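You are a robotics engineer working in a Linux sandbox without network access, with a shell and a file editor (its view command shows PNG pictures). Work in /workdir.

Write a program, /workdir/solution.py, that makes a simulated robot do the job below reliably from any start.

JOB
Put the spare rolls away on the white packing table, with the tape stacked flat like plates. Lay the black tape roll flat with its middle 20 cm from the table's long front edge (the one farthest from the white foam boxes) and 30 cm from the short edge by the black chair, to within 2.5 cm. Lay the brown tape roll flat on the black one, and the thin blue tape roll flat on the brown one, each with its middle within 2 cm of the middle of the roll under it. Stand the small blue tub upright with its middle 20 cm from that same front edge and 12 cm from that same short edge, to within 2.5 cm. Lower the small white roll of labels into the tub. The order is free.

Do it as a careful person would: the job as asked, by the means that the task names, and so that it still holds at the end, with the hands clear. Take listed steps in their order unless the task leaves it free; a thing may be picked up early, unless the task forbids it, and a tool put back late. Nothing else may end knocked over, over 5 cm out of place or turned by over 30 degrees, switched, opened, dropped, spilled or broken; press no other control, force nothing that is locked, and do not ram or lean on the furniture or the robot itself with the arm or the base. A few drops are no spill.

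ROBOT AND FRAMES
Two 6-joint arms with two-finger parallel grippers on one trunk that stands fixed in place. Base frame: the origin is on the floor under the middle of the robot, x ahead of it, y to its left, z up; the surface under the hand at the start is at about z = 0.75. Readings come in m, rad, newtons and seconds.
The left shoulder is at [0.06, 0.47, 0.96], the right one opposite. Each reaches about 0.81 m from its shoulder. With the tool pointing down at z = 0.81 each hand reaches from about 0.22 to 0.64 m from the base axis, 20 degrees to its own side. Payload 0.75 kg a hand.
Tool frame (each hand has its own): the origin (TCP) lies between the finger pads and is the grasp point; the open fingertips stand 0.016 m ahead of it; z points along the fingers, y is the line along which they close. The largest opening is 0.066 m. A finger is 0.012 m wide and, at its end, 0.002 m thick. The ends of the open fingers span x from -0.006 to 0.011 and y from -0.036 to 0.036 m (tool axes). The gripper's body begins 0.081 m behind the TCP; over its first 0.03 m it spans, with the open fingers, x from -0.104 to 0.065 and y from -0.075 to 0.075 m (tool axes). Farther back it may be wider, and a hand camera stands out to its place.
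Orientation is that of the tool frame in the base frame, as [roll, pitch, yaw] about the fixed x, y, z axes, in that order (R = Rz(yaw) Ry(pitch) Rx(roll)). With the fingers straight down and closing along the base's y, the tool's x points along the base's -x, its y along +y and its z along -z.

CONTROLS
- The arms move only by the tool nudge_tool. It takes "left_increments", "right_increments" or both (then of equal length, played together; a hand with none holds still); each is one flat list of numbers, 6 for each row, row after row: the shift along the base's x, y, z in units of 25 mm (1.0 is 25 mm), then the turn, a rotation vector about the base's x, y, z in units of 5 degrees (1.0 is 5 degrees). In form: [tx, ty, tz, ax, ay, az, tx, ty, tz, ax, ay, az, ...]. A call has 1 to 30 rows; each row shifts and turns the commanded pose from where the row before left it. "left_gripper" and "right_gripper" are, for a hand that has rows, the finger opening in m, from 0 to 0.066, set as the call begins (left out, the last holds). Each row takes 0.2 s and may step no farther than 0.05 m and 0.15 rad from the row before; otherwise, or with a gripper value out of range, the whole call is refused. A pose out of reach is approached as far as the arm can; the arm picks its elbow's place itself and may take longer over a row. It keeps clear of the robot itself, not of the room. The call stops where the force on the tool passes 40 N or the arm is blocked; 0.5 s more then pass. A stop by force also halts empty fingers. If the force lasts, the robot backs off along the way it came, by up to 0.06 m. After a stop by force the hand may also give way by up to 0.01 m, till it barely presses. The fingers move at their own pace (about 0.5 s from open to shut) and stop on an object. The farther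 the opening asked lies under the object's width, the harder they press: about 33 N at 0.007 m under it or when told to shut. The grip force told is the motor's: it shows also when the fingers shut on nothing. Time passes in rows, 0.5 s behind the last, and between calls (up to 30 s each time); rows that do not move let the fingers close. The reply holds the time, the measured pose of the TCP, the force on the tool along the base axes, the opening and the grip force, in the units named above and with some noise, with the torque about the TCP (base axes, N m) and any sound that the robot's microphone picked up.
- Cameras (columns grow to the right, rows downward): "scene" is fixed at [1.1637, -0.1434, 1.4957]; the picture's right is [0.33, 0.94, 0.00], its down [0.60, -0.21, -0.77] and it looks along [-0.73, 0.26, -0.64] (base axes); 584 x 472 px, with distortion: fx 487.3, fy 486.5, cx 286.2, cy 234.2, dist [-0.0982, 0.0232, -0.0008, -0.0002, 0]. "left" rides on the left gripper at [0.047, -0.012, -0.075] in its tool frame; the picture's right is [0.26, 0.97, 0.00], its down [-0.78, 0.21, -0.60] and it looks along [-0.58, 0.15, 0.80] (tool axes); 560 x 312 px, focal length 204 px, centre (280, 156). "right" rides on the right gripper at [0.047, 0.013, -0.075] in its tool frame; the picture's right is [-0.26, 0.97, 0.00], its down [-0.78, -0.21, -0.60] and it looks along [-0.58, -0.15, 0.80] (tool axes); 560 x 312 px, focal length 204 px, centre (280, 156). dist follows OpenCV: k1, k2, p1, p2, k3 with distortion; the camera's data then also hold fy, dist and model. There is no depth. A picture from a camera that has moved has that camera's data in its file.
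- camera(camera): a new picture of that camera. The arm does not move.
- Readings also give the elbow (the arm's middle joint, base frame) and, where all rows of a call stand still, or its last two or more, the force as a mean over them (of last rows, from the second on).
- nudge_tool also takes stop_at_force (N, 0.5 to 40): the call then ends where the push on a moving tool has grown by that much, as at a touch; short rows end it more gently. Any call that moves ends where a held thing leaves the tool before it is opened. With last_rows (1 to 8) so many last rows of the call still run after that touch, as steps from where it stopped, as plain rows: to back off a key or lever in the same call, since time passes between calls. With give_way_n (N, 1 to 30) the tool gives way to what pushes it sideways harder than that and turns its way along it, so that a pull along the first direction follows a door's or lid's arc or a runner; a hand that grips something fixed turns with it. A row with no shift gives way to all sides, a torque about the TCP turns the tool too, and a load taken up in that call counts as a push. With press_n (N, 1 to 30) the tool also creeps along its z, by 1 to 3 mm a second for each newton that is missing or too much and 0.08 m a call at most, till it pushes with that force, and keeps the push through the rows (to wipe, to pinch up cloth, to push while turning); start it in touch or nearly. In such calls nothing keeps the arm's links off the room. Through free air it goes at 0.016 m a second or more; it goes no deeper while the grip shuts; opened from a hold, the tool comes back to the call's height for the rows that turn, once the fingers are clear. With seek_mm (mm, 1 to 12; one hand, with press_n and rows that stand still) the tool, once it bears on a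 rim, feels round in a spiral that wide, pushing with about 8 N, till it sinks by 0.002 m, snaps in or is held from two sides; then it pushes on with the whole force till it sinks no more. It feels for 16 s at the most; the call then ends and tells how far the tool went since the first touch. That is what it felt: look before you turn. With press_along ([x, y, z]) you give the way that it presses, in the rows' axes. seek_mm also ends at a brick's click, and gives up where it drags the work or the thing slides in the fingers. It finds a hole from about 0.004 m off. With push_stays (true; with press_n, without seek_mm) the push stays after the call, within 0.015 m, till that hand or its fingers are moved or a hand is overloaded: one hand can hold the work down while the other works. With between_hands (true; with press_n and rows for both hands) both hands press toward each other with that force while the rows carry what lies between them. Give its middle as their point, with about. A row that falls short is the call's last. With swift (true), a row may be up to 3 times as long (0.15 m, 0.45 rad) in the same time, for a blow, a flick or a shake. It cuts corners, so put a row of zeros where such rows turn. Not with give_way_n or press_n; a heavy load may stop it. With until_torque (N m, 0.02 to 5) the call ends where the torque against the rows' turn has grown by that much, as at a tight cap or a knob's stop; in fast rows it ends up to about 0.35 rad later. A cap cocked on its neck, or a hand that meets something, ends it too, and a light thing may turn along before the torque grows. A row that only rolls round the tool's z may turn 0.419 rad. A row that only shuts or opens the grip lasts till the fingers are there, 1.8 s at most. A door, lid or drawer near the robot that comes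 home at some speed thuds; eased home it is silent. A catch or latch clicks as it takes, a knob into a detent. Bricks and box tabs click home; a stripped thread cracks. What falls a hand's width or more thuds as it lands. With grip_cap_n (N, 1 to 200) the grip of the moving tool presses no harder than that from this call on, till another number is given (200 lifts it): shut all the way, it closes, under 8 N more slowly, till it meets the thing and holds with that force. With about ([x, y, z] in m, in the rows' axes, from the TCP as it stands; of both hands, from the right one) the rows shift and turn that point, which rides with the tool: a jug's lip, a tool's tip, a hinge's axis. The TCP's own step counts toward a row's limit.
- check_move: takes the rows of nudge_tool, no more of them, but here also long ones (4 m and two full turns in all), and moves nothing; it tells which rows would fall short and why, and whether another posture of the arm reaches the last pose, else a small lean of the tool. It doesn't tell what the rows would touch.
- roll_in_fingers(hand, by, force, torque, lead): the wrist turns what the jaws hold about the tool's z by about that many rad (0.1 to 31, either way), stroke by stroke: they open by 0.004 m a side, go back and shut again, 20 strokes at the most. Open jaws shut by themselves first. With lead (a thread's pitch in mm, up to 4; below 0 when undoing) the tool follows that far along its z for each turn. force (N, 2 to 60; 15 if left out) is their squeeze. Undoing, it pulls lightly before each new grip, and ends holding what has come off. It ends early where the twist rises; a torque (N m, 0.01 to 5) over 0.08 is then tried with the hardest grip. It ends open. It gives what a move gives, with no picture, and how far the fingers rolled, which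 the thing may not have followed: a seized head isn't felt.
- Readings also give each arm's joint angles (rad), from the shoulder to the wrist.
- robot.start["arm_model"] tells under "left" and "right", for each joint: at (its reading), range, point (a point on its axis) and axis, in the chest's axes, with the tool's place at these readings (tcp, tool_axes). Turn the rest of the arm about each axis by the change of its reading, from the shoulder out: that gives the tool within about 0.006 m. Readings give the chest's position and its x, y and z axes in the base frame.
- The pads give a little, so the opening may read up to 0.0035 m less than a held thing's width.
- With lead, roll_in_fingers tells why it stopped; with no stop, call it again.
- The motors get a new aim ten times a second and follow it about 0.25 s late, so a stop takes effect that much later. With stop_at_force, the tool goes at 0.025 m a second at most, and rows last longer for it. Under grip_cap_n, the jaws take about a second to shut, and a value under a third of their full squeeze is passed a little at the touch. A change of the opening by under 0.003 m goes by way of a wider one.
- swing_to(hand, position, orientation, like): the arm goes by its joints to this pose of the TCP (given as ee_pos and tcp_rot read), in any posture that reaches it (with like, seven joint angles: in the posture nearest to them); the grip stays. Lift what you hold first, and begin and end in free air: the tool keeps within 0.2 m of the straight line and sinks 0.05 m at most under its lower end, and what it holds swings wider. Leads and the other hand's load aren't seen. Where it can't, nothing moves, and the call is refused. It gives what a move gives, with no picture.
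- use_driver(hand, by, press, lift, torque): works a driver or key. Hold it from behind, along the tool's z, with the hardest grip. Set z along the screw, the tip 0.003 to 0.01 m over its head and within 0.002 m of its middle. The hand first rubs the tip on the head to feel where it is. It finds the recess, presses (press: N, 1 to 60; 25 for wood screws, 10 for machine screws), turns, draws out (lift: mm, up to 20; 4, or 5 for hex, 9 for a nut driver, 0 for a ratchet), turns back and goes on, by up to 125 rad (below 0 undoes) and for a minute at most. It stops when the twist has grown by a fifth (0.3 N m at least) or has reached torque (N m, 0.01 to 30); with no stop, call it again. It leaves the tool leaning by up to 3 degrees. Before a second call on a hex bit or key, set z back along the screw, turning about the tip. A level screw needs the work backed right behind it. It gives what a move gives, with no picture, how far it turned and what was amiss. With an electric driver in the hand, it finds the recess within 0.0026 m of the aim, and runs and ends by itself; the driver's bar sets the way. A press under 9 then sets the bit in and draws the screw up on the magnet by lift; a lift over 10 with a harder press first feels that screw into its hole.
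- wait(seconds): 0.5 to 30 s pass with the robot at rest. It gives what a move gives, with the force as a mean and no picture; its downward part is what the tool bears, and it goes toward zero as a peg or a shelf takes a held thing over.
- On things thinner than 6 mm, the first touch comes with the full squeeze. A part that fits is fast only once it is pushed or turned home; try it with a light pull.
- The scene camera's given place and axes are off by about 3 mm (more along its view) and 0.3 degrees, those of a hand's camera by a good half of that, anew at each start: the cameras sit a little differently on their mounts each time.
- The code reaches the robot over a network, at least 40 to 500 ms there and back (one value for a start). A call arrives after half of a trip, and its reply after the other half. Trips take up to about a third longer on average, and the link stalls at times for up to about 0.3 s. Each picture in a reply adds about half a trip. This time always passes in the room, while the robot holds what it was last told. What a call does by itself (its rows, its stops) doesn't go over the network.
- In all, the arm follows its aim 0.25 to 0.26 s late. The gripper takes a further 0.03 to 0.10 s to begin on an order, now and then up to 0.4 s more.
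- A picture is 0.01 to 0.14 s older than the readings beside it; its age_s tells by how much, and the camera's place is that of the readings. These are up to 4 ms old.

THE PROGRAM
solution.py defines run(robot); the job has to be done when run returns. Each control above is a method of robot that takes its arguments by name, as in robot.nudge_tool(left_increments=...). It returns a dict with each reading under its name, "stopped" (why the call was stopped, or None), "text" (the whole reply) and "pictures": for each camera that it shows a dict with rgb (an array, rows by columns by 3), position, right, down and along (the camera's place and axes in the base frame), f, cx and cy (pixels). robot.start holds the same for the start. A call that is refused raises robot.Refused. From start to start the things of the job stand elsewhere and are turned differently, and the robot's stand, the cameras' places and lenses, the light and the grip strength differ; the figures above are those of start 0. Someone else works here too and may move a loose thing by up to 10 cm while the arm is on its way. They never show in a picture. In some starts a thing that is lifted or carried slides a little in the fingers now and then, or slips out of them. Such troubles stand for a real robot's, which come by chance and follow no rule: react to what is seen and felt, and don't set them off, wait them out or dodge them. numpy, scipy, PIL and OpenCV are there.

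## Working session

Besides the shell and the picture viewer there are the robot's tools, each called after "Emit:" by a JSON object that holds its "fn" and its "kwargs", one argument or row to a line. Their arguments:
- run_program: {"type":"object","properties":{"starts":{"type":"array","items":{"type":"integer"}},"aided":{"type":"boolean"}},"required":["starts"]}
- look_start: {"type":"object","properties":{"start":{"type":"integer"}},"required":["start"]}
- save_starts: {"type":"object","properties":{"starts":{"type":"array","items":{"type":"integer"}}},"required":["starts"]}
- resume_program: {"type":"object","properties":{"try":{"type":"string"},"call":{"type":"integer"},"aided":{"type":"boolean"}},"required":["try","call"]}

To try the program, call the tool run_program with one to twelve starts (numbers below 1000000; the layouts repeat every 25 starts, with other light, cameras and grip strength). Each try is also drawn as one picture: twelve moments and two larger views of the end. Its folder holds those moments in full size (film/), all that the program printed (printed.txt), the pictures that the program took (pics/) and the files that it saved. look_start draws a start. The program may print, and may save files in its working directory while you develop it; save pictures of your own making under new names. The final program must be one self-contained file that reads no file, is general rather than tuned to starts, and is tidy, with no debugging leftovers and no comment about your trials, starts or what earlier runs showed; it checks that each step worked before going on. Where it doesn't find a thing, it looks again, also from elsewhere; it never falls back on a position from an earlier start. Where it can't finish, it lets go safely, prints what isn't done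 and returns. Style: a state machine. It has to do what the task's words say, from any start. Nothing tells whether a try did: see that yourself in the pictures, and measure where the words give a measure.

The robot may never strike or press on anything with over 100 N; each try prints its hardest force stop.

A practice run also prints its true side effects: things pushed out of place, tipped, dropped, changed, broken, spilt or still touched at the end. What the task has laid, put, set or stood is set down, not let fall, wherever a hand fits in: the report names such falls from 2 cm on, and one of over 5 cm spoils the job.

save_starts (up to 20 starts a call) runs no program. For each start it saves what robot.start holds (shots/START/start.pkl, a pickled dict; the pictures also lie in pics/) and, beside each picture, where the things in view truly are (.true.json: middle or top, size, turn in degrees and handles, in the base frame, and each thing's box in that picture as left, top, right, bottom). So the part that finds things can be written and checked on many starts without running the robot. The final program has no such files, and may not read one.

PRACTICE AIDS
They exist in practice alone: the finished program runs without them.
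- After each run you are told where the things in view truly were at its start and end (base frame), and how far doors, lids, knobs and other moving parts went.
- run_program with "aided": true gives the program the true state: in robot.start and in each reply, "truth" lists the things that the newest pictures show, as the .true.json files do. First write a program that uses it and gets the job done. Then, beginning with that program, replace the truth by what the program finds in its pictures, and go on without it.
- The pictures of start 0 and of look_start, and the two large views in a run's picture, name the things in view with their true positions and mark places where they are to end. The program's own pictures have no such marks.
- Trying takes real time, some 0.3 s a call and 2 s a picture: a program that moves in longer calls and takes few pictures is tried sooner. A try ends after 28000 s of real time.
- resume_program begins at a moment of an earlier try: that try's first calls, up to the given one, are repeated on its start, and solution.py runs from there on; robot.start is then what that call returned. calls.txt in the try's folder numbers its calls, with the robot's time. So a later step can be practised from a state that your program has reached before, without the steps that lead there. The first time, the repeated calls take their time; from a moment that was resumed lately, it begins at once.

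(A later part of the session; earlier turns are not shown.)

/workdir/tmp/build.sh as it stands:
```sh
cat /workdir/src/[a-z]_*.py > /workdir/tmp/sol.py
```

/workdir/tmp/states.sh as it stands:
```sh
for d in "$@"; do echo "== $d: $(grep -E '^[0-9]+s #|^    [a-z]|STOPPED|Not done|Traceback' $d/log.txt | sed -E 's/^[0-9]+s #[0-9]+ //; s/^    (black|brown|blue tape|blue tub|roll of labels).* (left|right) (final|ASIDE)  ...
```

```bash
cd /workdir && cat src/d_plan.py
```

```text
# ---------------------------------------------------------------- planning

HOVER = 0.1         # how far back along the fingers a grasp begins
CARRY_GAP = 0.025   # kept between a carried thing and all else
OPENING = {BLACK: 0.046, BROWN: 0.044, BLUE: 0.046, TUB: 0.036, LABELS: WIDE_OPEN}
GRIP_DEPTH = {BLACK: 0.016, BROWN: 0.016, BLUE: 0.003, TUB: 0.013, LABELS: 0.012}
SHALLOW_GRIP = 0.003


def upright_holds(shape, depth, lean):
    """Poses in a thing's frame: across the labels, or on the wall of a tape roll or the tub."""
    top = UP * (shape.height / 2 - depth)
    if shape is LABELS:
        return frame(yaw_matrix(np.radians(np.arange(0, 360, 15))), top)
    holds = []
    for axes in yaw_matrix(np.radians(np.arange(0, 360, 15 if shape.is_round else 90))):
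        out = axes[:, 1]
        taper = abs(out[:2]) @ shape.taper / shape.height
        wall = abs(out[:2]) @ shape.straight + shape.radius - shape.wall / 2 - taper * depth
        holds += [frame(axes @ turn_about(0, -taper - lean) @ yaw_matrix(side), top + wall * out)
                  for side in (0, np.pi)]
    return np.array(holds)


@cache
def grasps(shape):
    """Tool poses in a thing's frame before and after the fingers shut, and what each grasp costs.

    For a far thing the fingers may lean off its wall; shutting them then tips it up into line.
    """
    tilts = frame(turn_about(1, np.pi + np.radians(np.arange(-50, 51, 10))), np.zeros(3))
    corners = FINGER_WEDGE[:7]
    finger = np.vstack([corners + part * (corner - corners) for corner in corners for part in (0.25, 0.5)])
    fingers = np.vstack(on_both_fingers(finger, OPENING[shape]))
    found = []
    for depth in sorted({GRIP_DEPTH[shape], SHALLOW_GRIP}):
        for lean in np.radians([0] if shape is LABELS else [0, 15, 30, 45]):
            before, after = ((upright_holds(shape, depth, angle)[:, None] @ tilts).reshape(-1, 4, 4)
                             for angle in (lean, 0.0))
            room = Thing(shape, np.zeros(3)).distance(placed_at(before, fingers)).min(-1)
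            cost = 40 * (GRIP_DEPTH[shape] - depth) + 3 * lean + 2 * (lean > 0)
            cost += 3 * ramp(room, 0.008, 0.0) ** 2 * (shape is not LABELS)
            found.append((before[room > 0], after[room > 0], cost[room > 0]))
    return [np.concatenate(column) for column in zip(*found)]


def hand_points(opening):
    """Points on the outside of the fingers, and on the underside of the hand, in the tool frame."""
    parts = np.linspace(0, 1, 4)[:, None]
    flanks = [FINGER_WEDGE[a] + parts * (FINGER_WEDGE[b] - FINGER_WEDGE[a]) for a, b in ((2, 5), (3, 6))]
    finger = np.vstack([*flanks, FINGER_WEDGE[7:9], FINGER_KNUCKLE[[2, 9]]])
    body = [grid([-0.03, 0.03], np.linspace(-0.075, 0.075, 5), [-0.08]),
            grid([-0.104, -0.07, 0.065], [-0.03, 0.03], [-0.08, -0.13])]
    return np.vstack(on_both_fingers(finger, opening)), np.vstack(body)


@dataclass
class Surroundings:
    """What a hand or a carried thing must keep clear of."""
    things: list
    clutter: np.ndarray     # distance from unknown things over the table's grid

    def without(self, *shapes):
        return replace(self, things=[thing for thing in self.things if thing.shape not in shapes])

    def from_solids(self, points):
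        outside = np.maximum(PLATFORM[0] - UP - points, points - PLATFORM[1])
        gaps = [np.linalg.norm(np.maximum(outside, 0), axis=-1)]
        return np.min(gaps + [thing.distance(points, hollow=False) for thing in self.things], 0)

    def from_clutter(self, points):
        """Unknown things are taken for heaps that rise from their outline."""
        cells = (points[..., :2] - np.array(SEARCH_AREA)[:, 0]) / CELL
        flat = map_coordinates(self.clutter, np.moveaxis(cells, -1, 0), order=1, mode="nearest")
        return np.maximum(flat, 0.7 * (points[..., 2] - TABLE_Z - 0.02 + flat))

    def crowding(self, poses, opening):
        """How tight it is for the hand at these poses; infinite where it would touch."""
        fingers, body = (placed_at(poses, points) for points in hand_points(opening))
        hand = np.concatenate([fingers, body], -2)
        gap = np.minimum(self.from_solids(hand).min(-1), body[..., 2].min(-1) - TABLE_Z - 0.008)
        cost = 2 * ramp(gap, 0.03, 0.004) ** 2 + ramp(self.from_clutter(hand).min(-1), 0.025, -0.01) ** 2
        return np.where((gap < 0.004) | (fingers[..., 2].min(-1) < TABLE_Z - 0.002), np.inf, cost)


@dataclass
class Goal:
    """Where the middle of a shape's foot is to rest, and on or in which thing."""
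    shape: Shape
    foot: np.ndarray
    under: Thing = None
    final: bool = True
    best_yaw: float = None

    @classmethod
    def upon(cls, shape, under):
        rise = TUB_FLOOR - TUB.height / 2 if under.shape is TUB else under.shape.height / 2
        return cls(shape, under.centre + UP * rise, under)

    def pose(self, yaw):
        return frame(yaw_matrix(yaw), self.foot + UP * self.shape.height / 2)

    def thing(self, yaw=0.0):
        return standing(self.shape, self.foot, self.foot[2], yaw)


def pick_costs(arm, thing, around):
    """The best grasps of a thing that the arm can take, as grasps gives them."""
    entries, holds, cost = grasps(thing.shape)
    poses = thing.pose @ entries
    cost = cost + arm.strain(poses)
    cost += 0.3 * np.minimum(arm.strain(shifted(poses, 0.06 * UP)), 5)
    cost += 0.3 * np.minimum(arm.strain(backed_off(poses, HOVER)), 5)
    able = np.isfinite(cost)
    cost[able] += np.max([around.crowding(backed_off(poses[able], back), OPENING[thing.shape])
                          for back in (0.0, 0.05)], 0)
    best = np.argsort(cost)[:min(np.isfinite(cost).sum(), 300)]
    return entries[best], holds[best], cost[best]


def place_costs(arm, goal, holds, start, around):
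    """Yaws at the goal, and the cost of each hold with each yaw; start holds the tool's poses before."""
    yaws = np.radians(np.arange(0, 360, 10))
    poses = goal.pose(yaws) @ holds[:, None]
    rise = 0.11 if goal.under and goal.under.shape is TUB else 0.04
    cost = arm.strain(poses) + 0.5 * arm.strain(shifted(poses, rise * UP))
    twisted = abs(arm.joints_for(poses)[..., 5] - arm.joints_for(start)[:, None, 5])
    cost += np.where(twisted < 2.0, 0.15 * twisted ** 2, np.inf)
    if goal.best_yaw is not None:
        cost += np.sin(yaws - goal.best_yaw) ** 2
    if goal.under and goal.under.shape is TUB:
        across = abs(poses[..., :3, 1] @ goal.under.axes[:, 1])
        cost += np.where(across < 0.3, 10 * across ** 2, np.inf)
    if goal.under:
        around = around.without(goal.under.shape)
    if not goal.shape.is_round:
        gap = around.from_solids(placed_at(goal.pose(yaws), Thing(goal.shape, np.zeros(3)).hull())).min(-1)
        cost += np.where(gap > 0.004, 2 * ramp(gap, 0.03, 0.004) ** 2, np.inf)
    able = np.isfinite(cost)
    cost[able] += around.crowding(poses[able], OPENING[goal.shape])
    return yaws, cost


@dataclass
class Move:
    """One thing to be taken from where it is to a goal."""
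    arm: Arm
    thing: Thing
    goal: Goal
    entry: np.ndarray   # the tool's pose in the thing's frame before the fingers shut
    hold: np.ndarray    # and after
    yaw: float          # of the thing at the goal
    cost: float

    @property
    def grasp(self):
        return self.thing.pose @ self.entry

    @property
    def place(self):
        return self.goal.pose(self.yaw) @ self.hold


def plan_move(arms, thing, goal, around, failed=()):
    """The easiest way for one of the arms, unlike the failed grasps, or None."""
    around = around.without(thing.shape)
    moves = []
    for arm in arms:
        entries, holds, pick = pick_costs(arm, thing, around)
        if not len(holds):
            continue
        start = thing.pose @ entries
        for grasp in failed:
            pick += 0.6 * ramp(np.linalg.norm(start - grasp, axis=(1, 2)), 1.0, 0.2)
        yaws, cost = place_costs(arm, goal, holds, start, around)
        cost += pick[:, None]
        i, j = np.unravel_index(np.argmin(cost), cost.shape)
        if np.isfinite(cost[i, j]):
            moves.append(Move(arm, thing, goal, entries[i], holds[i], yaws[j], cost[i, j]))
    return min(moves, key=lambda move: move.cost, default=None)


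def free_spots(shape, table, around, keep_free, cost):
    """Goals on bare table for a thing that has to wait, the cheapest first and well spread."""
    spots = grid(*(np.arange(low, high, 0.02) for low, high in SEARCH_AREA), [TABLE_Z])
    around = replace(around, things=around.without(shape).things + keep_free)
    room = np.min([table.margin(spots) + 0.01, around.from_clutter(spots),
                   around.from_solids(spots + 0.02 * UP)], 0) - shape.extent
    spots, room = spots[room > 0.02], room[room > 0.02]
    chosen = []
    for spot in spots[np.argsort(cost(spots) - 2 * np.minimum(room, 0.05))]:
        if all(np.linalg.norm(spot - other) > 0.07 for other in chosen):
            chosen.append(spot)
    return [Goal(shape, spot, final=False) for spot in chosen[:6]]


def route(move, around):
    """A low way for the loaded hand that ends above the goal, round or over what stands between."""
    start, end = move.arm.pose, move.place
    way = (end - start)[:3, 3] * [1, 1, 0]
    load = placed_at(np.linalg.inv(move.hold), Thing(move.thing.shape, np.zeros(3)).hull()[::3])
    points = np.vstack([load, *hand_points(move.arm.gap)])
    parts = np.linspace(0, 1, int(np.linalg.norm(way) / 0.025) + 4)
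    lifts = np.arange(0, 0.25, 0.01)
    routes = []
    for swerve in np.array([0, 0.2, -0.2, 0.4, -0.4]):
        poses = shifted(poses_between(start, end, parts),
                        np.outer(swerve * np.sin(np.pi * parts), np.cross(UP, way)))
        lowest = placed_at(poses, points)[..., 2].min(-1)
        poses = shifted(poses, np.outer(TABLE_Z + CARRY_GAP - lowest, UP))
        swept = placed_at(shifted(poses[:, None], np.outer(lifts, UP)), points)
        blocked = np.minimum(around.from_solids(swept), around.from_clutter(swept) + 0.01).min(-1) < CARRY_GAP
        lift = maximum_filter1d(np.max(blocked * (lifts + 0.01), 1), 3)
        poses = shifted(poses, np.outer(lift, UP))
        cost = lift.mean() + 0.03 * abs(swerve) + 0.02 * np.minimum(move.arm.strain(poses), 5).max()
        routes.append((cost, poses))
    return min(routes, key=lambda route: route[0])[1]
```

```bash
cd /workdir && cat src/e_job.py
```

```text
# ---------------------------------------------------------------- the job

ORDER = (BLACK, BROWN, TUB, LABELS, BLUE)
ON_TABLE = {BLACK: (0.20, 0.30), TUB: (0.20, 0.12)}     # from the front edge and the short edge
SUPPORT = {BROWN: BLACK, BLUE: BROWN, LABELS: TUB}
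ALLOWED_MISS = {BLACK: 0.021, TUB: 0.021, BROWN: 0.017, BLUE: 0.017}
WANTED_MISS = 0.012     # a thing that is still free is set down anew if it is farther off
# How far a thing may be from where it is expected in a hand camera's picture: shifts, then turns.
UNCALIBRATED = np.array([0.024, 0.024, 0.012, 0.06, 0.06, 0.06])
RESTING = np.array([0.003, 0.003, 0.002, 0.015, 0.015, 0.02])
LEANING = np.array([0.02, 0.02, 0.01, 0.15, 0.15, 0.15])
HELD = np.array([0.002, 0.001, 0.0015, 0.02, 0.02, 0.02])       # in the tool's axes
SLID = np.array([0.004, 0.001, 0.01, 0.03, 0.08, 0.03])         # in the tool's axes
MOST_TRIES = 8          # to move one thing
MOST_SET_DOWNS = 6      # with one grip


def lies_over(other, thing):
    """Whether other has to go before thing can be lifted."""
    above = other.hull()[other.hull()[:, 2] > thing.top - 0.012]
    above[:, 2] = thing.centre[2]
    return rests_on(other, thing) or (other.top > thing.top and other.lean + other.foot > TABLE_Z + 0.02
                                      and np.any(thing.distance(above, hollow=False) < -0.004))


class Job:
    """The state machine. Each state does one step, checks it and returns the next state."""

    def __init__(self, robot):
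        self.robot = robot
        self.arms = [Arm(robot, side) for side in ("left", "right")]
        self.things = {}        # all that rest, by shape
        self.table = None
        self.clutter = np.ones((1, 1))
        self.move = None
        self.held = None        # the shape in the hand
        self.set_downs = 0
        self.tries = Counter()
        self.failed_grasps = []

    # -- seeing

    def others(self, shape):
        return [thing for thing in self.things.values() if thing.shape is not shape]

    def surroundings(self):
        return Surroundings(list(self.things.values()), self.clutter)

    def in_hand(self):
        return self.move.thing.at(self.move.arm.pose @ np.linalg.inv(self.move.hold))

    def scene_picture(self):
        picture = Picture(self.robot.camera(camera="scene")["pictures"]["scene"])
        for arm in self.arms:
            for part in arm.body_parts():
                picture.cover(picture.hidden, part, 3)
        return picture

    def scene_changed(self):
        """Look whether something was moved while the arm was on its way."""
        picture = self.scene_picture()
        if self.held:
            picture.cover(picture.hidden, self.in_hand().hull(), 6)
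        seen = [shape for shape, thing in self.things.items()
                if thing.shown and in_view(picture, thing, self.others(shape)) > 0.5]
        found = find_things(picture, seen, self.things)
        changed = changes(self.things, found)
        self.things = {shape: thing if shape in changed else self.things[shape]
                       for shape, thing in found.items()}
        return bool(changed)

    def look(self, arm, picture=None):
        """A hand camera's picture, after the arm was calibrated on the known things in it."""
        picture = picture or arm.picture()
        reach = 0.016 if arm.sightings else 0.04
        pairs = []
        for shape, known in self.things.items():
            others = self.others(shape)
            near = np.linalg.norm(known.centre - picture.eye) < 0.4
            if near and known.shown and known.lean < 0.1 and in_view(picture, known, others) > 0.45:
                seen = fit_close_up(picture, known, others, flat_shifts(reach, 0.004), UNCALIBRATED)
                if seen.quality > 0.65 and seen.offset_from(known.centre) < 1.2 * reach:
                    pairs.append((seen, known))
        arm.calibrate(picture, pairs)
        return picture

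    def locate(self, picture, known):
        """Where a hand camera's picture shows a resting thing, or None if it is not about there."""
        spread = LEANING if known.lean > 0.1 else RESTING
        seen = fit_close_up(picture, known, self.others(known.shape), flat_shifts(0.02, 0.004), spread)
        return seen if seen.quality > DOUBTFUL and seen.offset_from(known.centre) < 0.02 else None

    def grip_is_right(self):
        shape = self.move.thing.shape
        width = 2 * shape.radius if shape is LABELS else shape.wall
        return max(width - 0.007, 0.0007) < self.move.arm.gap < width + 0.011

    def check_hold(self):
        """Measure how the thing sits in the fingers. The picture taken, or None if it is gone."""
        move, arm = self.move, self.move.arm
        picture = arm.picture()
        tool, guess = arm.pose, self.in_hand()
        slides = grid(np.arange(-0.012, 0.013, 0.004), [0.0], np.arange(-0.008, 0.025, 0.004)) @ tool[:3, :3].T
        below = [other for other in self.others(self.held) if other.top < guess.centre[2]]
        seen = fit_close_up(picture, guess, below, np.zeros((1, 3)), HELD, tool)
        if seen.quality < SURE:
            turned = [guess.moved(turn(angle * tool[:3, 1]), tool[:3, 3]) for angle in np.radians([0, 12, -12])]
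            slid = max((fit_close_up(picture, thing, below, slides, SLID, tool) for thing in turned),
                       key=lambda thing: thing.quality)
            seen = slid if slid.quality > seen.quality + 0.15 else seen
        if seen.quality > DOUBTFUL:
            move.hold = np.linalg.inv(seen.pose) @ tool
        if not self.grip_is_right():
            return None
        picture.cover(picture.hidden, self.in_hand().hull(), 4)
        return picture

    # -- knowing what is left to do

    def goal_for(self, shape):
        """Where a shape is to end, or None while what it is to rest on is not in place."""
        if shape in ON_TABLE:
            goal = Goal(shape, self.table.spot(*ON_TABLE[shape]))
            if shape is TUB and LABELS in self.things:
                ends = np.array([goal.foot, self.things[LABELS].centre])
                ways = min((ends - arm.shoulder for arm in self.arms), key=lambda w: np.linalg.norm(w, axis=1).max())
                goal.best_yaw = np.arctan2(ways[0, 1], ways[0, 0]) + np.pi / 2
            return goal
        return Goal.upon(shape, self.things[SUPPORT[shape]]) if self.is_placed(SUPPORT[shape]) else None

    def is_placed(self, shape):
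        thing, goal = self.things.get(shape), self.table and self.goal_for(shape)
        if not thing or not goal:
            return False
        if shape is LABELS:
            return rests_on(thing, goal.under)
        may_improve = self.tries[shape] < MOST_TRIES / 2 and not self.on_top_of(thing)
        return (thing.lean < 0.1 and abs(thing.foot - goal.foot[2]) < 0.012
                and thing.offset_from(goal.foot) < (WANTED_MISS if may_improve else ALLOWED_MISS[shape]))

    def on_top_of(self, thing):
        return [other for other in self.others(thing.shape) if lies_over(other, thing)]

    def in_the_way(self, goal):
        """The things that take up the room at a goal."""
        room = standing(goal.shape, goal.foot, goal.foot[2] + 0.004, self.table.yaw + np.pi / 2)
        points = np.vstack([room.hull(), room.hull() * [1, 1, 0] + UP * room.centre[2], room.centre])
        return [other for other in self.others(goal.shape)
                if not (goal.under and other.centre[2] <= goal.under.centre[2] and other.foot < goal.under.foot + 0.002
                        and (other.shape is goal.under.shape or other.top < goal.foot[2]))
                and min(other.distance(points, hollow=False).min(), room.distance(other.hull(), hollow=False).min()) < 0.008]

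    def plan(self, thing, goal):
        poses = [thing]
        if thing.shape.is_round and thing.lean > 1.2:
            poses.append(replace(thing, axes=thing.axes * [1, -1, -1]))
        moves = (plan_move(self.arms, pose, goal, self.surroundings(), self.failed_grasps) for pose in poses)
        return min(filter(None, moves), key=lambda move: move.cost, default=None)

    def waiting_spots(self, shape, near):
        """Free places close to some points that leave the goals free."""
        keep_free = [Goal(s, self.table.spot(*spot)).thing(yaw) for s, spot in ON_TABLE.items()
                     for yaw in (0, np.pi / 2) if s is not shape]
        return free_spots(shape, self.table, self.surroundings(), keep_free,
                          lambda spots: sum(np.linalg.norm(spots - point, axis=1) ** 2 for point in near) ** 0.5)

    def plan_aside(self, thing, goal=None):
        """A move to a free spot; with a goal, to one from which that goal can then be reached."""
        near = [thing.centre] + ([goal.foot] * 2 if goal else [])
        for spot in self.waiting_spots(thing.shape, near):
            move = self.plan(thing, spot)
            if move and (not goal or self.plan(spot.thing(move.yaw), goal)):
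                return move
        return None

    def possible_moves(self):
        """Moves straight to a goal first, then those that make one possible."""
        may_move = [shape for shape in ORDER if shape in self.things and self.tries[shape] < MOST_TRIES]
        due = [(self.things[shape], self.goal_for(shape)) for shape in may_move
               if self.goal_for(shape) and not self.is_placed(shape)]
        for thing, goal in due:
            if not self.on_top_of(thing) + self.in_the_way(goal):
                yield self.plan(thing, goal) or self.plan_aside(thing, goal)
        for thing, goal in due:
            close = [other for other in self.others(thing.shape) if not self.is_placed(other.shape)
                     and other.distance(thing.hull(), hollow=False).min() < 0.05]
            for other in self.on_top_of(thing) + self.in_the_way(goal) or close:
                while self.on_top_of(other):
                    other = max(self.on_top_of(other), key=lambda upper: upper.top)
                if other.shape in may_move:
                    yield self.plan_aside(other)

    def aim_held(self, goals):
        """Take the first of the goals at which the hand can set down what it holds."""
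        move = self.move
        for goal in goals:
            if goal and not self.in_the_way(goal):
                yaws, cost = place_costs(move.arm, goal, move.hold[None], move.arm.pose[None], self.surroundings())
                if np.isfinite(cost.min()):
                    move.goal, move.yaw = goal, yaws[np.argmin(cost)]
                    return True
        return False

    def unseen(self):
        return [shape for shape in SHAPES if shape not in self.things or not self.things[shape].shown]

    # -- the states

    def survey(self):
        """With the arms parked, find the things and the table."""
        for arm in self.arms:
            if not (arm.park() or arm.park()):
                return self.finish
        for _ in range(2):
            picture = self.scene_picture()
            self.things = find_things(picture, SHAPES, self.things)
            self.table = self.table or find_table(picture, self.things.values())
            if self.table:
                self.clutter = find_clutter(picture, self.table, self.things.values())
                if not self.unseen():
                    return self.choose
        return self.search

    def search(self):
        """Look with the hand cameras for what the scene camera does not show."""
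        missing = self.unseen()
        for arm in self.arms:
            for waist, out in ((0.9, 0.3), (1.1, 0.48), (0.55, 0.48), (0.2, 0.3)):
                if self.table and not missing:
                    break
                arm.travel(arm.pointing_down(-arm.outward * waist, out, TRAVEL_Z))
                picture = self.look(arm)
                found = find_things(picture, missing, self.things)
                for shape in [shape for shape in missing if shape in found]:
                    if found[shape].shown and found[shape].quality > FOUND:
                        self.things[shape] = replace(found[shape], shown=0.0)
                        missing.remove(shape)
                self.table = self.table or find_table(picture, self.things.values())
            arm.park()
        return self.choose if self.table else self.finish

    def choose(self):
        self.move = next(filter(None, self.possible_moves()), None)
        if not self.move:
            return self.finish
        self.tries[self.move.thing.shape] += 1
        return self.approach

    def approach(self):
        move = self.move
        view = shifted(backed_off(move.grasp, HOVER), 0.025 * move.grasp[:3, 0])
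        arrived = move.arm.grip(OPENING[move.thing.shape]) and move.arm.travel(view)
        return self.descend if arrived and not self.scene_changed() else self.withdraw

    def descend(self):
        """Bring the fingers round the thing, with a look before each stage and one at the end."""
        move, arm = self.move, self.move.arm
        shape = move.thing.shape
        tips_above = (shape.height / 2 - move.entry[2, 3] + 0.03) / -move.entry[2, 2]
        for _ in range(7):
            seen = self.locate(self.look(arm), self.things[shape])
            if not seen:
                break
            move.thing = seen
            aside, across, ahead = arm.miss(move.grasp) @ move.grasp[:3, :3]
            in_line = max(abs(aside), abs(across)) < (0.003 if shape is LABELS else 0.005)
            if in_line and abs(ahead) < 0.004:
                return self.grip
            if ahead > tips_above + 0.01 or (not in_line and ahead > 0.02):
                moved = arm.settle(backed_off(move.grasp, tips_above))
            else:
                moved = arm.go(move.grasp, pace=0.01, free=False)
                moved = moved and arm.miss(move.grasp) @ move.grasp[:3, 2] < 0.009 and arm.settle(move.grasp)
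            if not moved:
                break
        self.failed_grasps.append(move.grasp)
        return self.withdraw

    def grip(self):
        move, arm = self.move, self.move.arm
        arm.grip(0.0)
        if not self.grip_is_right():
            self.failed_grasps.append(move.grasp)
            return self.release
        centred = shifted(arm.pose, arm.pose[:3, 1] * (arm.miss(move.grasp) @ arm.pose[:3, 1]))
        move.hold = move.hold @ np.linalg.inv(move.grasp) @ centred
        self.held, self.set_downs = move.thing.shape, 0
        del self.things[self.held]
        return self.lift

    def lift(self):
        arm = self.move.arm
        arm.go(shifted(arm.pose, UP * 0.03), pace=0.01)
        return self.carry if self.check_hold() else self.lost

    def carry(self):
        """Take the thing to its goal or, if that is no longer fit for it, to a free spot."""
        move = self.move
        self.set_downs += 1
        goals = [self.goal_for(self.held) if move.goal.final else move.goal]
        if self.set_downs > MOST_SET_DOWNS / 2 or not self.aim_held(goals):
            spots = self.waiting_spots(self.held, [self.in_hand().centre])
            if self.set_downs > MOST_SET_DOWNS or not self.aim_held(spots):
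                return self.put_back
        arrived = move.arm.go(*route(move, self.surroundings()), pace=0.03)
        if not arrived:
            return self.carry if self.check_hold() else self.lost
        return self.align

    def align(self):
        """Above the goal, check the grip and what the thing is to rest on."""
        move, arm = self.move, self.move.arm
        picture = self.check_hold()
        if not picture:
            return self.lost
        if self.scene_changed():
            return self.carry
        under = move.goal.under
        if under and in_view(self.look(arm, picture), under, self.others(under.shape)) > 0.3:
            seen = self.locate(picture, under)
            if seen:
                move.goal = Goal.upon(self.held, seen)
        above = under.top if under else TABLE_Z
        settled = arm.settle(shifted(move.place, UP * (above + 0.014 - move.goal.foot[2])))
        if not self.grip_is_right():
            return self.lost
        return self.lower if settled else self.rise

    def lower(self):
        """Go down in steps till the hand no longer follows: the thing then rests."""
        move, arm = self.move, self.move.arm
        above = -arm.miss(move.place)[2]
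        for height in [*np.arange(above - 0.03, 0.015, -0.03), 0.005, -0.002, -0.008, -0.014, -0.02]:
            moved = arm.go(shifted(move.place, UP * height), pace=0.008, free=False)
            if not self.grip_is_right():
                return self.lost
            before, above = above, -arm.miss(move.place)[2]
            if not moved or above - height > 0.014 or (height < -0.005 and before - above < 0.003):
                return self.check_rest if above < 0.009 else self.rise
        return self.rise

    def rise(self):
        """The thing did not come to rest where it should: lift it and look again."""
        move, arm = self.move, self.move.arm
        top = move.goal.under.top if move.goal.under else TABLE_Z
        arm.go(shifted(arm.pose, UP * max(top + 0.03 - self.in_hand().foot, 0.015)), pace=0.01)
        if not self.check_hold():
            return self.lost
        self.scene_changed()
        return self.carry

    def check_rest(self):
        """Before letting go of a tape roll, measure with the scene camera where it lies."""
        move, arm = self.move, self.move.arm
        if move.goal.final and self.held in TAPES and self.set_downs < 3:
            goal = self.goal_for(self.held)
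            seen = fit_near(self.scene_picture(), move.goal.thing(), self.others(self.held), 0.025)
            if seen.quality > SURE and seen.shown > 0.5 and seen.offset_from(goal.foot) > 0.007:
                self.set_downs += 1
                move.goal.foot = move.goal.foot + (goal.foot - seen.centre) * [1, 1, 0]
                arm.go(shifted(arm.pose, UP * 0.012), pace=0.008)
                return self.lower if arm.settle(shifted(move.place, UP * 0.012)) else self.rise
        return self.release

    def put_back(self):
        """There is no place for the thing: take it back to where it was picked up."""
        move, arm = self.move, self.move.arm
        move.goal = Goal(self.held, move.thing.centre - UP * (move.thing.centre[2] - move.thing.foot), final=False)
        above = shifted(move.grasp, UP * max(arm.pose[2, 3] - move.grasp[2, 3], 0.02))
        arm.go(above)
        arm.go(shifted(move.grasp, -0.003 * UP), pace=0.008, free=False)
        return self.release

    def release(self):
        move, arm = self.move, self.move.arm
        if self.held:
            self.things[self.held] = move.goal.thing(move.yaw)
            self.held = None
        arm.grip(OPENING[move.thing.shape])
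        return self.withdraw

    def lost(self):
        """The thing slipped out; the next survey looks for it."""
        self.held = None
        self.move.arm.grip(OPENING[self.move.thing.shape])
        return self.withdraw

    def withdraw(self):
        arm = self.move.arm
        if arm.pose[2, 3] < TRAVEL_Z - 0.08:
            arm.go(backed_off(arm.pose, 0.06), pace=0.015)
        return self.survey

    def finish(self):
        for shape in ORDER:
            if not self.is_placed(shape):
                why = "is not in its place" if shape in self.things and self.table else "or the table was not found"
                print(f"Not done: the {shape.name} {why}.")
        return None


def run(robot):
    job = Job(robot)
    state = job.survey
    while state:
        state = state()
```

```bash
cd /workdir && cat src/dev.py src/scen.py tmp/rec.py tmp/sub.py tmp/t23.py tmp/brief.sh
```

```text
# ======================================================== development hooks
import pickle, time as _time, traceback, builtins
_LOG = open('log.txt', 'w')
def print(*a):
    builtins.print(*a, file=_LOG, flush=True)
    if str(a[0]).startswith(('Not done', 'Traceback')): builtins.print(*a)
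np.set_printoptions(suppress=True, linewidth=200, precision=1)
_NAMES = {'duct tape': BLACK, 'packing tape roll': BROWN, 'masking tape': BLUE, 'blue tub': TUB, 'label roll': LABELS}
_D = dict(t=0.0, truth={}, n=0, pics=0, log=[], shots=[])
class _Robot:
    def __init__(s, robot):
        s.r = robot; s.start = robot.start; s.note(robot.start)
    def note(s, r):
        _D['t'] = r.get('time_s', _D['t'])
        for t in r.get('truth', []) or []:
            if t['name'] in _NAMES: _D['truth'][_NAMES[t['name']]] = t
    def nudge_tool(s, **k):
        r = s.r.nudge_tool(**k); s.note(r); _D['n'] += 1; _D['last'] = r
        if r['stopped']: print('   STOPPED call', _D['n'], r['stopped'])
        for line in r['text'].splitlines():
            if 'sound' in line.lower() or 'heard' in line.lower(): print('   SOUND call', _D['n'], line)
        return r
    def wait(s, **k):
        r = s.r.wait(**k); s.note(r); _D['n'] += 1
        return r
    def camera(s, **k):
        r = s.r.camera(**k); s.note(r); _D['n'] += 1
        j = _D['job']; T = lambda t: (t.shape.name, t.centre, t.axes, t.quality, t.shown)
        shot = dict(r['pictures'][k['camera']]); shot['rgb'] = cv2.imencode('.png', np.asarray(shot['rgb'], np.uint8))[1]
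        m = j.move
        _D['shots'].append(dict(n=_D['n'], t=_D['t'], cam=k['camera'], shot=shot, state=_D['state'], truth={a.name: b for a, b in _D['truth'].items()}, now=[t['name'] for t in r.get('truth', []) or []],
            things=[T(t) for t in j.things.values()], held=j.held and j.held.name, table=j.table and (j.table.corner, j.table.yaw),
            arms={a.side: (a.errors.copy(), a.joints.copy(), a.reading.copy(), a.gap, len(a.sightings)) for a in j.arms},
            move=m and (m.arm.side, T(m.thing), m.hold.copy(), m.goal.foot.copy(), m.yaw)))
        return r
def _err(t):
    tr = _D['truth'].get(t.shape)
    return f"{t.shape.colour} q{t.quality:.2f} s{t.shown:.2f} l{np.degrees(t.lean):.0f} " + (str((t.centre - tr['centre']) * 1000) + f" tl{tr['tilt']}" if tr else str(t.centre * 1000))
def _wrap(cls, name, after):
    f = getattr(cls, name)
    def g(self, *a, **k):
        r = f(self, *a, **k); after(self, r, *a, **k); return r
    g.__name__ = name
    setattr(cls, name, g)
def _draw(pic, things, tag):
    im = np.clip(pic.tone[:, :, ::-1] * 190, 0, 255).astype(np.uint8)
    im[pic.hidden > 0] = im[pic.hidden > 0] // 4 * 3 + np.array([0, 0, 50], np.uint8)
    for t in things:
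        if t is None: continue
        for u in pic.project(edge_table(pic, t)[1]): cv2.circle(im, tuple(int(v) for v in np.clip(u + .5, -99, 9999)), 1, (0, 255, 0), -1)
    cv2.imwrite(f"d{_D['n']:03d}_{tag}.jpg", im)
_wrap(Arm, 'go', lambda s, r, *p, **k: print(f"     go#{_D['n']} miss", s.miss(p[-1]) * 1000, 'F', np.array(_D['last'][s.side + '_force']), f'gap {s.gap*1000:.1f}', '' if k.get('free', True) else 'contact?'))
_wrap(Arm, 'calibrate', lambda s, r, pic, pairs: print('     calib', [f"{a.shape.colour} {a.quality:.2f} {np.linalg.norm(a.centre-b.centre)*1000:.0f}" for a, b in pairs], np.degrees(s.errors[:6]), s.errors[6:] * 1000))
def _loc(s, r, pic, known):
    print(f"     locate#{_D['n']}", _err(r) if r else None, (r.centre - known.centre) * 1000 if r else ''); _draw(pic, [r or known], 'loc')
_wrap(Job, 'locate', _loc)
_fcu = fit_close_up
def fit_close_up(pic, *a):
    r = _fcu(pic, *a); _D['qs'] = (_D['qs'] if _D.get('fit', [0])[0] is pic else []) + [r.quality]; _D['fit'] = (pic, r); return r
def _hold(s, r):
    pic, fit = _D['fit']; fit = replace(s.in_hand(), quality=max(_D['qs'][-6:] if len(_D['qs']) else [0]), shown=fit.shown); print(f"     hold#{_D['n']}", bool(r), np.round(_D['qs'], 2).tolist(), _err(fit), np.linalg.inv(s.move.hold)[:3, 3] * 1000, np.degrees(np.linalg.inv(s.move.hold)[:2, 2]), f'gap {s.move.arm.gap*1000:.1f}'); _draw(pic, [fit], 'hold')
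_wrap(Job, 'check_hold', _hold)
_ft = find_things
def find_things(pic, shapes, last):
    r = _ft(pic, shapes, last)
    print(f"     find#{_D['n']}", ' | '.join(_err(r[s]) if s in r else s.colour + ' MISSING' for s in shapes), [s.colour for s in changes(last, r)]); _draw(pic, r.values(), 'find')
    return r
_drive = Arm.drive
def drive(s, path, free=True):
    b = (s.joints.copy(), s.heading.copy(), s.sag.copy(), s.solve(s.aim))
    r = _drive(s, path, free)
    _D['log'].append((s.side, free, r, *b, np.array(path), s.joints.copy(), s.heading.copy(), s.solve(s.aim), s.gap))
    return r
Arm.drive = drive
def run(robot):
    job = _D['job'] = Job(_Robot(robot)); state = job.survey
    try:
        while state:
            t0 = _time.process_time(); name = _D['state'] = state.__name__
            print(f"{_D['t']:.0f}s #{_D['n']} {name}")
            state = state()
            if name == 'choose' and job.move:
                m = job.move; print('   ', m.thing.shape.name, m.arm.side, 'final' if m.goal.final else 'ASIDE', f'cost {m.cost:.2f} tilt {np.degrees(np.arccos(-m.grasp[2,2])):.0f}', m.thing.centre * 1000, m.goal.foot * 1000)
    except Exception:
        print(traceback.format_exc())
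    pickle.dump(_D['log'], open('joints.pkl', 'wb'))
    pickle.dump(dict(shots=_D['shots'], start={k: v for k, v in robot.start.items() if k != 'pictures'}), open('shots.pkl', 'wb'))

# ======================================================== development scenarios (the robot itself upsets things)
_SC = {(0.32, 0.118): ('drop', LABELS, 0.0, 'repick'), (0.27, 0.158): ('drop', BROWN, 0.06, ''), (0.301, 0.14): ('drop', BLUE, 0.065, ''),
       (0.276, 0.186): ('drop', LABELS, 0.045, ''), (0.317, 0.122): ('lean', TUB, 0, ''), (0.311, 0.3): ('drop', BROWN, 0.085, ''),
       (0.287, 0.176): ('drop', BLUE, 0.09, ''), (0.249, 0.19): ('drop', LABELS, 0.06, '')}
def _sc():
    if 'sc' not in _D:
        c = _D['truth'][BLACK]['centre']; _D['sc'] = _SC.get((c[0], c[1])); print('SCENARIO', _D['sc'] and (_D['sc'][0], _D['sc'][1].name, *_D['sc'][2:]))
    return _D['sc']
_lower = Job.lower
def lower(s):
    sc = _sc()
    if sc and sc[0] == 'drop' and s.held is sc[1]:
        _D['sc'] = None; m = s.move; a = m.arm
        way = unit((m.thing.centre - m.goal.foot) * [1, 1, 0])
        if s.held is LABELS: way = m.goal.under.axes[:, 1] * np.sign(m.goal.under.axes[:, 1] @ way)
        a.settle(shifted(a.pose, way * sc[2] + 0.008 * UP)); top = a.pose; a.grip(WIDE_OPEN); a.grip(WIDE_OPEN)
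        if sc[3] == 'repick':
            a.go(m.place, pace=0.01); a.settle(m.place); a.grip(0.0); print('repick gap', a.gap); a.go(shifted(m.place, 0.04 * UP), pace=0.01)
            return _lower(s)
        return s.lost
    return _lower(s)
Job.lower = lower
_grasps = grasps
def grasps(shape):
    e, h, c = _grasps(shape); sc = _sc()
    if sc and sc[0] == 'lean' and shape is sc[1]:
        c = c + 20 * (np.abs(e - h).max((1, 2)) < 0.4)
    return e, h, c
import pickle,glob,cv2,numpy as np,types
import sol as S
from dataclasses import replace
np.set_printoptions(suppress=True,linewidth=200,precision=1)
SH={s.name:s for s in S.SHAPES}
def T(t): return S.Thing(SH[t[0]],t[1],t[2],t[3],t[4])
class R:
    def __init__(s,start): s.start=start
    def camera(s,camera):
        sh=dict(s.rec['shot']); sh['rgb']=cv2.imdecode(sh['rgb'],1); return {'pictures':{camera:sh}}
def shots(pat,pred=lambda r:True):
    for f in sorted(glob.glob('/workdir/runs/'+pat+'/shots.pkl')):
        D=pickle.load(open(f,'rb')); rb=R(D['start']); run=f.split('/')[-2]
        for r in D['shots']:
            r['run']=run
            if not pred(r): continue
            rb.rec=r; job=S.Job(rb)
            for a in job.arms:
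                a.errors,a.joints,a.reading,a.gap,n=r['arms'][a.side]; a.nsight=n
            job.things={SH[t[0]]:T(t) for t in r['things']}
            job.held=SH.get(r['held'])
            if r['table']: job.table=S.Table(*r['table'])
            if r['move']:
                side,t,hold,foot,yaw=r['move']; t=T(t)
                job.move=S.Move(job.arms[side=='right'],t,S.Goal(t.shape,foot),hold,hold,yaw,0)
            yield r,job
def draw(pic,things,txt=''):
    im=np.clip(pic.tone[:,:,::-1]*190,0,255).astype(np.uint8)
    im[pic.hidden>0]=im[pic.hidden>0]//4*3+np.array([0,0,50],np.uint8)
    for t in things:
        if t is None: continue
        for u in pic.project(S.edge_table(pic,t)[1]): cv2.circle(im,tuple(int(v) for v in np.clip(u+.5,-99,9999)),1,(0,255,0),-1)
    cv2.putText(im,txt,(4,im.shape[0]-8),0,.6,(0,255,255),2); return im
def gray(m): return cv2.cvtColor(np.clip(m*255,0,255).astype('uint8'),cv2.COLOR_GRAY2BGR)
def mont(ims,cols,scale=1,f='/workdir/tmp/m.png'):
    h=max(i.shape[0] for i in ims);w=max(i.shape[1] for i in ims)
    ims=[cv2.copyMakeBorder(i,0,h-i.shape[0],0,w-i.shape[1],0) for i in ims]
    ims+=[ims[0]*0]*(-len(ims)%cols)
    m=np.vstack([np.hstack(ims[i:i+cols]) for i in range(0,len(ims),cols)])
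    cv2.imwrite(f,cv2.resize(m,None,fx=scale,fy=scale,interpolation=cv2.INTER_AREA))
def sub(f,a,b,n=1):
    f='/workdir/src/'+f; s=open(f).read(); assert a in s,(f,a); open(f,'w').write(s.replace(a,b) if n==0 else s.replace(a,b,n))
from rec import *
import sys,re
ims=[]; want=set()
for f in glob.glob('/workdir/runs/'+sys.argv[1]+'/log.txt'):
    want|={(f.split('/')[-2],int(n)) for n in re.findall(r'locate#(\d+) None',open(f).read())}
for r,job in shots(sys.argv[1],lambda r:(r['run'],r['n']) in want):
    arm=job.move.arm; p=job.look(arm) if not arm.nsight else arm.picture(); sh=job.move.thing.shape if r['state']=='descend' else S.SUPPORT[job.held]; k=job.things[sh]
    d=(k.centre-r['truth'][sh.name]['centre'])*1000
    f=S.fit_close_up(p,k,job.others(sh),S.flat_shifts(.02,.004),S.RESTING)
    print(r['run'],r['n'],r['state'],sh.name,'off',d,'q %.2f'%f.quality,np.array(r['truth'][sh.name]['centre']).tolist())
    if np.linalg.norm(d)<25: ims.append(draw(p,[f],f"{r['run'][4:]} {r['n']}"))
if ims: mont(ims,2,1)
grep -v -e '^     go' -e '^     calib' $1/log.txt | grep -v -E '^[0-9]+s #[0-9]+ (choose|descend|grip|lift|withdraw|release|check_rest|lower|align|approach)$' | sed -e 's/ tl0//g; s/ l0//g' | cut -c1-200
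```

```bash
cd /workdir && ls runs runs/010_start204 && sh tmp/states.sh runs/010_* && sh tmp/brief.sh runs/010_start204 | tail -30
```

```text
runs:
003_start14
004_start0
005_start20
005_start3
005_start9
006_start0
007_start24
007_start3
007_start9
008_start100
008_start101
008_start102
008_start104
008_start105
008_start106
008_start107
008_start108
009_start108
009_start110
009_start111
009_start112
009_start113
009_start114
009_start115
009_start116
010_start200
010_start201
010_start202
010_start204
010_start205

runs/010_start204:
calls.txt
d005_find.jpg
d009_find.jpg
d010_loc.jpg
d014_loc.jpg
d019_find.jpg
d023_find.jpg
d024_loc.jpg
d026_loc.jpg
d029_loc.jpg
d032_hold.jpg
d034_hold.jpg
d035_find.jpg
d048_find.jpg
d052_find.jpg
d053_loc.jpg
d056_loc.jpg
d062_loc.jpg
d065_hold.jpg
d067_hold.jpg
d068_find.jpg
d080_find.jpg
d084_find.jpg
d085_loc.jpg
d087_loc.jpg
d090_loc.jpg
d093_hold.jpg
d095_hold.jpg
d096_find.jpg
d106_find.jpg
d111_find.jpg
d112_loc.jpg
d114_loc.jpg
d118_loc.jpg
d121_hold.jpg
d123_hold.jpg
d124_find.jpg
d124_loc.jpg
d134_find.jpg
d138_find.jpg
d139_loc.jpg
d144_loc.jpg
d147_loc.jpg
d150_hold.jpg
d152_hold.jpg
d153_find.jpg
d165_find.jpg
film
film.png
joints.pkl
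log.txt
pics
printed.txt
shots.pkl
solution.py
== runs/010_start200: [black left final 1.11 t10] OK [brown right final 0.05 t0] OK [blue tub right final 0.84 t20] OK [roll of labels right final 0.10 t0] OK [blue tape left final 1.35 t30] OK finish 
== runs/010_start201: [black left final 0.00 t0] OK [brown right final 0.64 t10] approach descend grip lift carry align lower lost withdraw survey search choose [brown right final 1.06 t15] OK [blue tub right final 0.41 t11] OK [roll of labels right final 0.03 t0] OK [blue tape left final 0.32 t20] OK finish 
== runs/010_start202: [black left final 0.03 t0] OK [brown right final 0.06 t0] OK [blue tub right final 0.83 t20] OK [roll of labels right final 0.28 t0] OK [blue tape left final 0.18 t10] approach descend grip lift carry align lower lost withdraw [brown right final 0.60 t0] OK [blue tape left final 2.42 t52] OK finish 
== runs/010_start204: [black left final 0.00 t0] approach descend withdraw [black left final 0.05 t0] OK [brown right final 0.49 t10] OK [blue tub right final 0.26 t11] OK [roll of labels right final 0.49 t10] approach descend grip lift carry align lower lost withdraw [blue tape left final 0.36 t20] OK finish Not done: the roll of labels is not in its place. 
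== runs/010_start205: [black left final 0.07 t0] OK [brown right final 0.10 t0] OK [blue tub right final 4.97 t35] OK [roll of labels right final 0.01 t0] OK [blue tape left final 0.83 t20] OK finish 
     hold#95 True [0.81] navy q0.81 s0.33 l1 [ 1.8 -2.9 -1.6] tl1 [ 4.8 59.7 36.2] [-9.6  5.2] gap 2.5
     find#96 brown q0.90 s0.79 [ 0.3 -3.2 -0. ] | paper q0.94 s1.00 [ 0.2 -4.  -0. ] | blue q0.91 s1.00 [-0.4 -3.6  0.5] []
174s #102 survey
     find#106 black q0.90 s0.25 [-0.5 -4.5 -0. ] | brown q0.90 s0.79 [ 0.2 -3.2 -0. ] | blue q0.91 s1.00 [-0.4 -3.6  0.5] | navy q0.95 s1.00 [ 0.1 -3.5 -0. ] | paper q0.94 s1.00 [ 0.2 -4.  -0. ] []
    roll of labels right final cost 0.49 tilt 10 [246.2  51.  787. ] [ 390.1 -142.5  754. ]
     find#111 brown q0.89 s0.79 [ 0.2 -3.2 -0. ] | navy q0.96 s1.00 [ 0.1 -3.5 -0. ] | paper q0.93 s1.00 [ 0.3 -4.  -0. ] | blue q0.90 s1.00 [-0.4 -3.6  0.5] []
     locate#112 paper q0.95 s1.00 [-0.2 -3.8 -0.6] [-0.5  0.2 -0.6]
     locate#114 paper q0.92 s1.00 [-0.1 -3.9 -0.4] [-0.3  0.1 -0.4]
     locate#118 paper q0.85 s0.91 [-0.3 -4.1 -0.2] [-0.6 -0.1 -0.2]
     hold#121 True [0.86] paper q0.86 s0.79 l1 [-0.6 -3.8 -0.2] [ 4.2  0.4 22.3] [-10.3   0.5] gap 53.3
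208s #121 carry
     hold#123 True [0.86] paper q0.86 s0.79 l1 [-0.7 -5.   1.1] tl1 [ 4.6  0.2 22.4] [-10.9   0.3] gap 53.3
     find#124 brown q0.89 s0.79 [ 0.3 -3.2 -0. ] | navy q0.91 s0.78 [-1.  -3.4 -0. ] | blue q0.91 s1.00 [-0.4 -3.6  0.5] []
     locate#124 navy q0.92 s0.42 [ 1.  -4.4 -0.7] [ 0.8 -0.8 -0.7]
222s #129 lost
223s #130 survey
     find#134 black q0.90 s0.25 [-0.5 -4.5 -0. ] | brown q0.90 s0.79 [ 0.3 -3.3 -0. ] | blue q0.90 s1.00 [-0.4 -3.6  0.5] | navy q0.94 s0.88 [ 0.6 -3.5 -0. ] | paper q0.59 s1.00 l90 [-1.1 -2.3 -0.1] t
    blue tape roll left final cost 0.36 tilt 20 [584.6 127.4 762.5] [391.3  31.7 846. ]
     find#138 brown q0.90 s0.79 [ 0.3 -3.2 -0. ] | blue q0.89 s1.00 [-0.3 -3.6  0.5] | navy q0.94 s0.88 [ 0.6 -3.5 -0. ] | paper q0.56 s1.00 l90 [-0.7 -2.7 -0.1] tl90 []
     locate#139 blue q0.88 s0.64 [-1.2 -3.3  0.9] [-0.8  0.3  0.4]
     locate#144 blue q0.89 s0.51 [-0.9 -3.2  1.3] [-0.5  0.4  0.8]
     locate#147 blue q0.85 s0.46 [-1.1 -3.6  1. ] [-0.7 -0.   0.5]
     hold#150 True [0.83] blue q0.83 s0.34 [-1.  -3.2  1.3] tl1 [  4.4 -45.5   9.4] [-19.6   0.2] gap 15.4
263s #150 carry
     hold#152 True [0.88] blue q0.88 s0.27 [-1.5 -4.1  0.7] [  4.9 -45.9   9.4] [-19.7   0. ] gap 15.4
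     find#153 navy q0.94 s0.88 [ 0.7 -3.4 -0. ] | paper q0.47 s1.00 l90 [-1.1 -2.4 -0.1] tl90 []
281s #161 survey
     find#165 black q0.78 s0.25 [-0.4 -4.5 -0. ] | brown q0.90 s0.79 [ 0.3 -3.3 -0. ] | blue q0.89 s0.61 [-0.1 -3.3  0.5] | navy q0.94 s0.88 [ 0.6 -3.4 -0. ] | paper q0.54 s1.00 l89 [-1.1 -2.5 -0. ] t
290s #165 finish
Not done: the roll of labels is not in its place.
```

```bash
cd /workdir && sh tmp/build.sh && cd tmp && python t23.py '009_start110'; python t23.py '0[01][089]_start*' | tail -30; python t23.py '009_start110' >/dev/null
```

```text
009_start110 93 descend roll of labels off [-3.5  5.9 -0. ] q 0.34 [0.25, 0.088, 0.787]
009_start110 105 descend roll of labels off [-3.5  5.9 -0. ] q 0.14 [0.25, 0.088, 0.787]
008_start100 67 descend blue tub off [-64.5 -54.2  -0. ] q 0.02 [0.686, -0.072, 0.794]
008_start101 76 descend blue tub off [ 0.3 -6.2 -0. ] q 0.50 [0.605, -0.176, 0.794]
008_start101 91 descend blue tub off [ 0.3 -6.2 -0. ] q 0.51 [0.605, -0.176, 0.794]
008_start101 132 descend roll of labels off [-34.3 -62.5  -0. ] q 0.01 [0.298, 0.082, 0.787]
008_start104 73 descend blue tub off [-0.3  0.5 -0. ] q 0.86 [0.556, -0.095, 0.794]
008_start108 128 descend blue tape roll off [0.4 3.  0.5] q 0.78 [0.573, 0.116, 0.762]
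008_start108 144 descend blue tape roll off [0.4 3.  0.5] q 0.82 [0.573, 0.116, 0.762]
008_start108 160 descend blue tape roll off [0.4 3.  0.5] q 0.83 [0.573, 0.116, 0.762]
008_start108 176 descend blue tape roll off [0.4 3.  0.5] q 0.78 [0.573, 0.116, 0.762]
008_start108 188 descend blue tape roll off [0.4 3.  0.5] q 0.73 [0.573, 0.116, 0.762]
008_start108 201 descend blue tape roll off [0.4 3.  0.5] q 0.80 [0.573, 0.116, 0.762]
008_start108 222 descend blue tape roll off [0.4 3.  0.5] q 0.87 [0.573, 0.116, 0.762]
008_start108 241 descend blue tape roll off [0.4 3.  0.5] q 0.81 [0.573, 0.116, 0.762]
009_start108 126 descend blue tape roll off [64.4 68.   0.5] q 0.05 [0.509, 0.051, 0.762]
009_start110 93 descend roll of labels off [-3.5  5.9 -0. ] q 0.34 [0.25, 0.088, 0.787]
009_start110 105 descend roll of labels off [-3.5  5.9 -0. ] q 0.14 [0.25, 0.088, 0.787]
009_start112 12 descend black tape roll off [-60.7 -75.5   0. ] q 0.04 [0.374, 0.356, 0.774]
009_start115 45 descend brown tape roll off [-23.3  92.1  -0. ] q 0.04 [0.297, -0.187, 0.774]
010_start204 14 descend black tape roll off [-66.  48.  -0.] q 0.03 [0.342, 0.134, 0.774]
```

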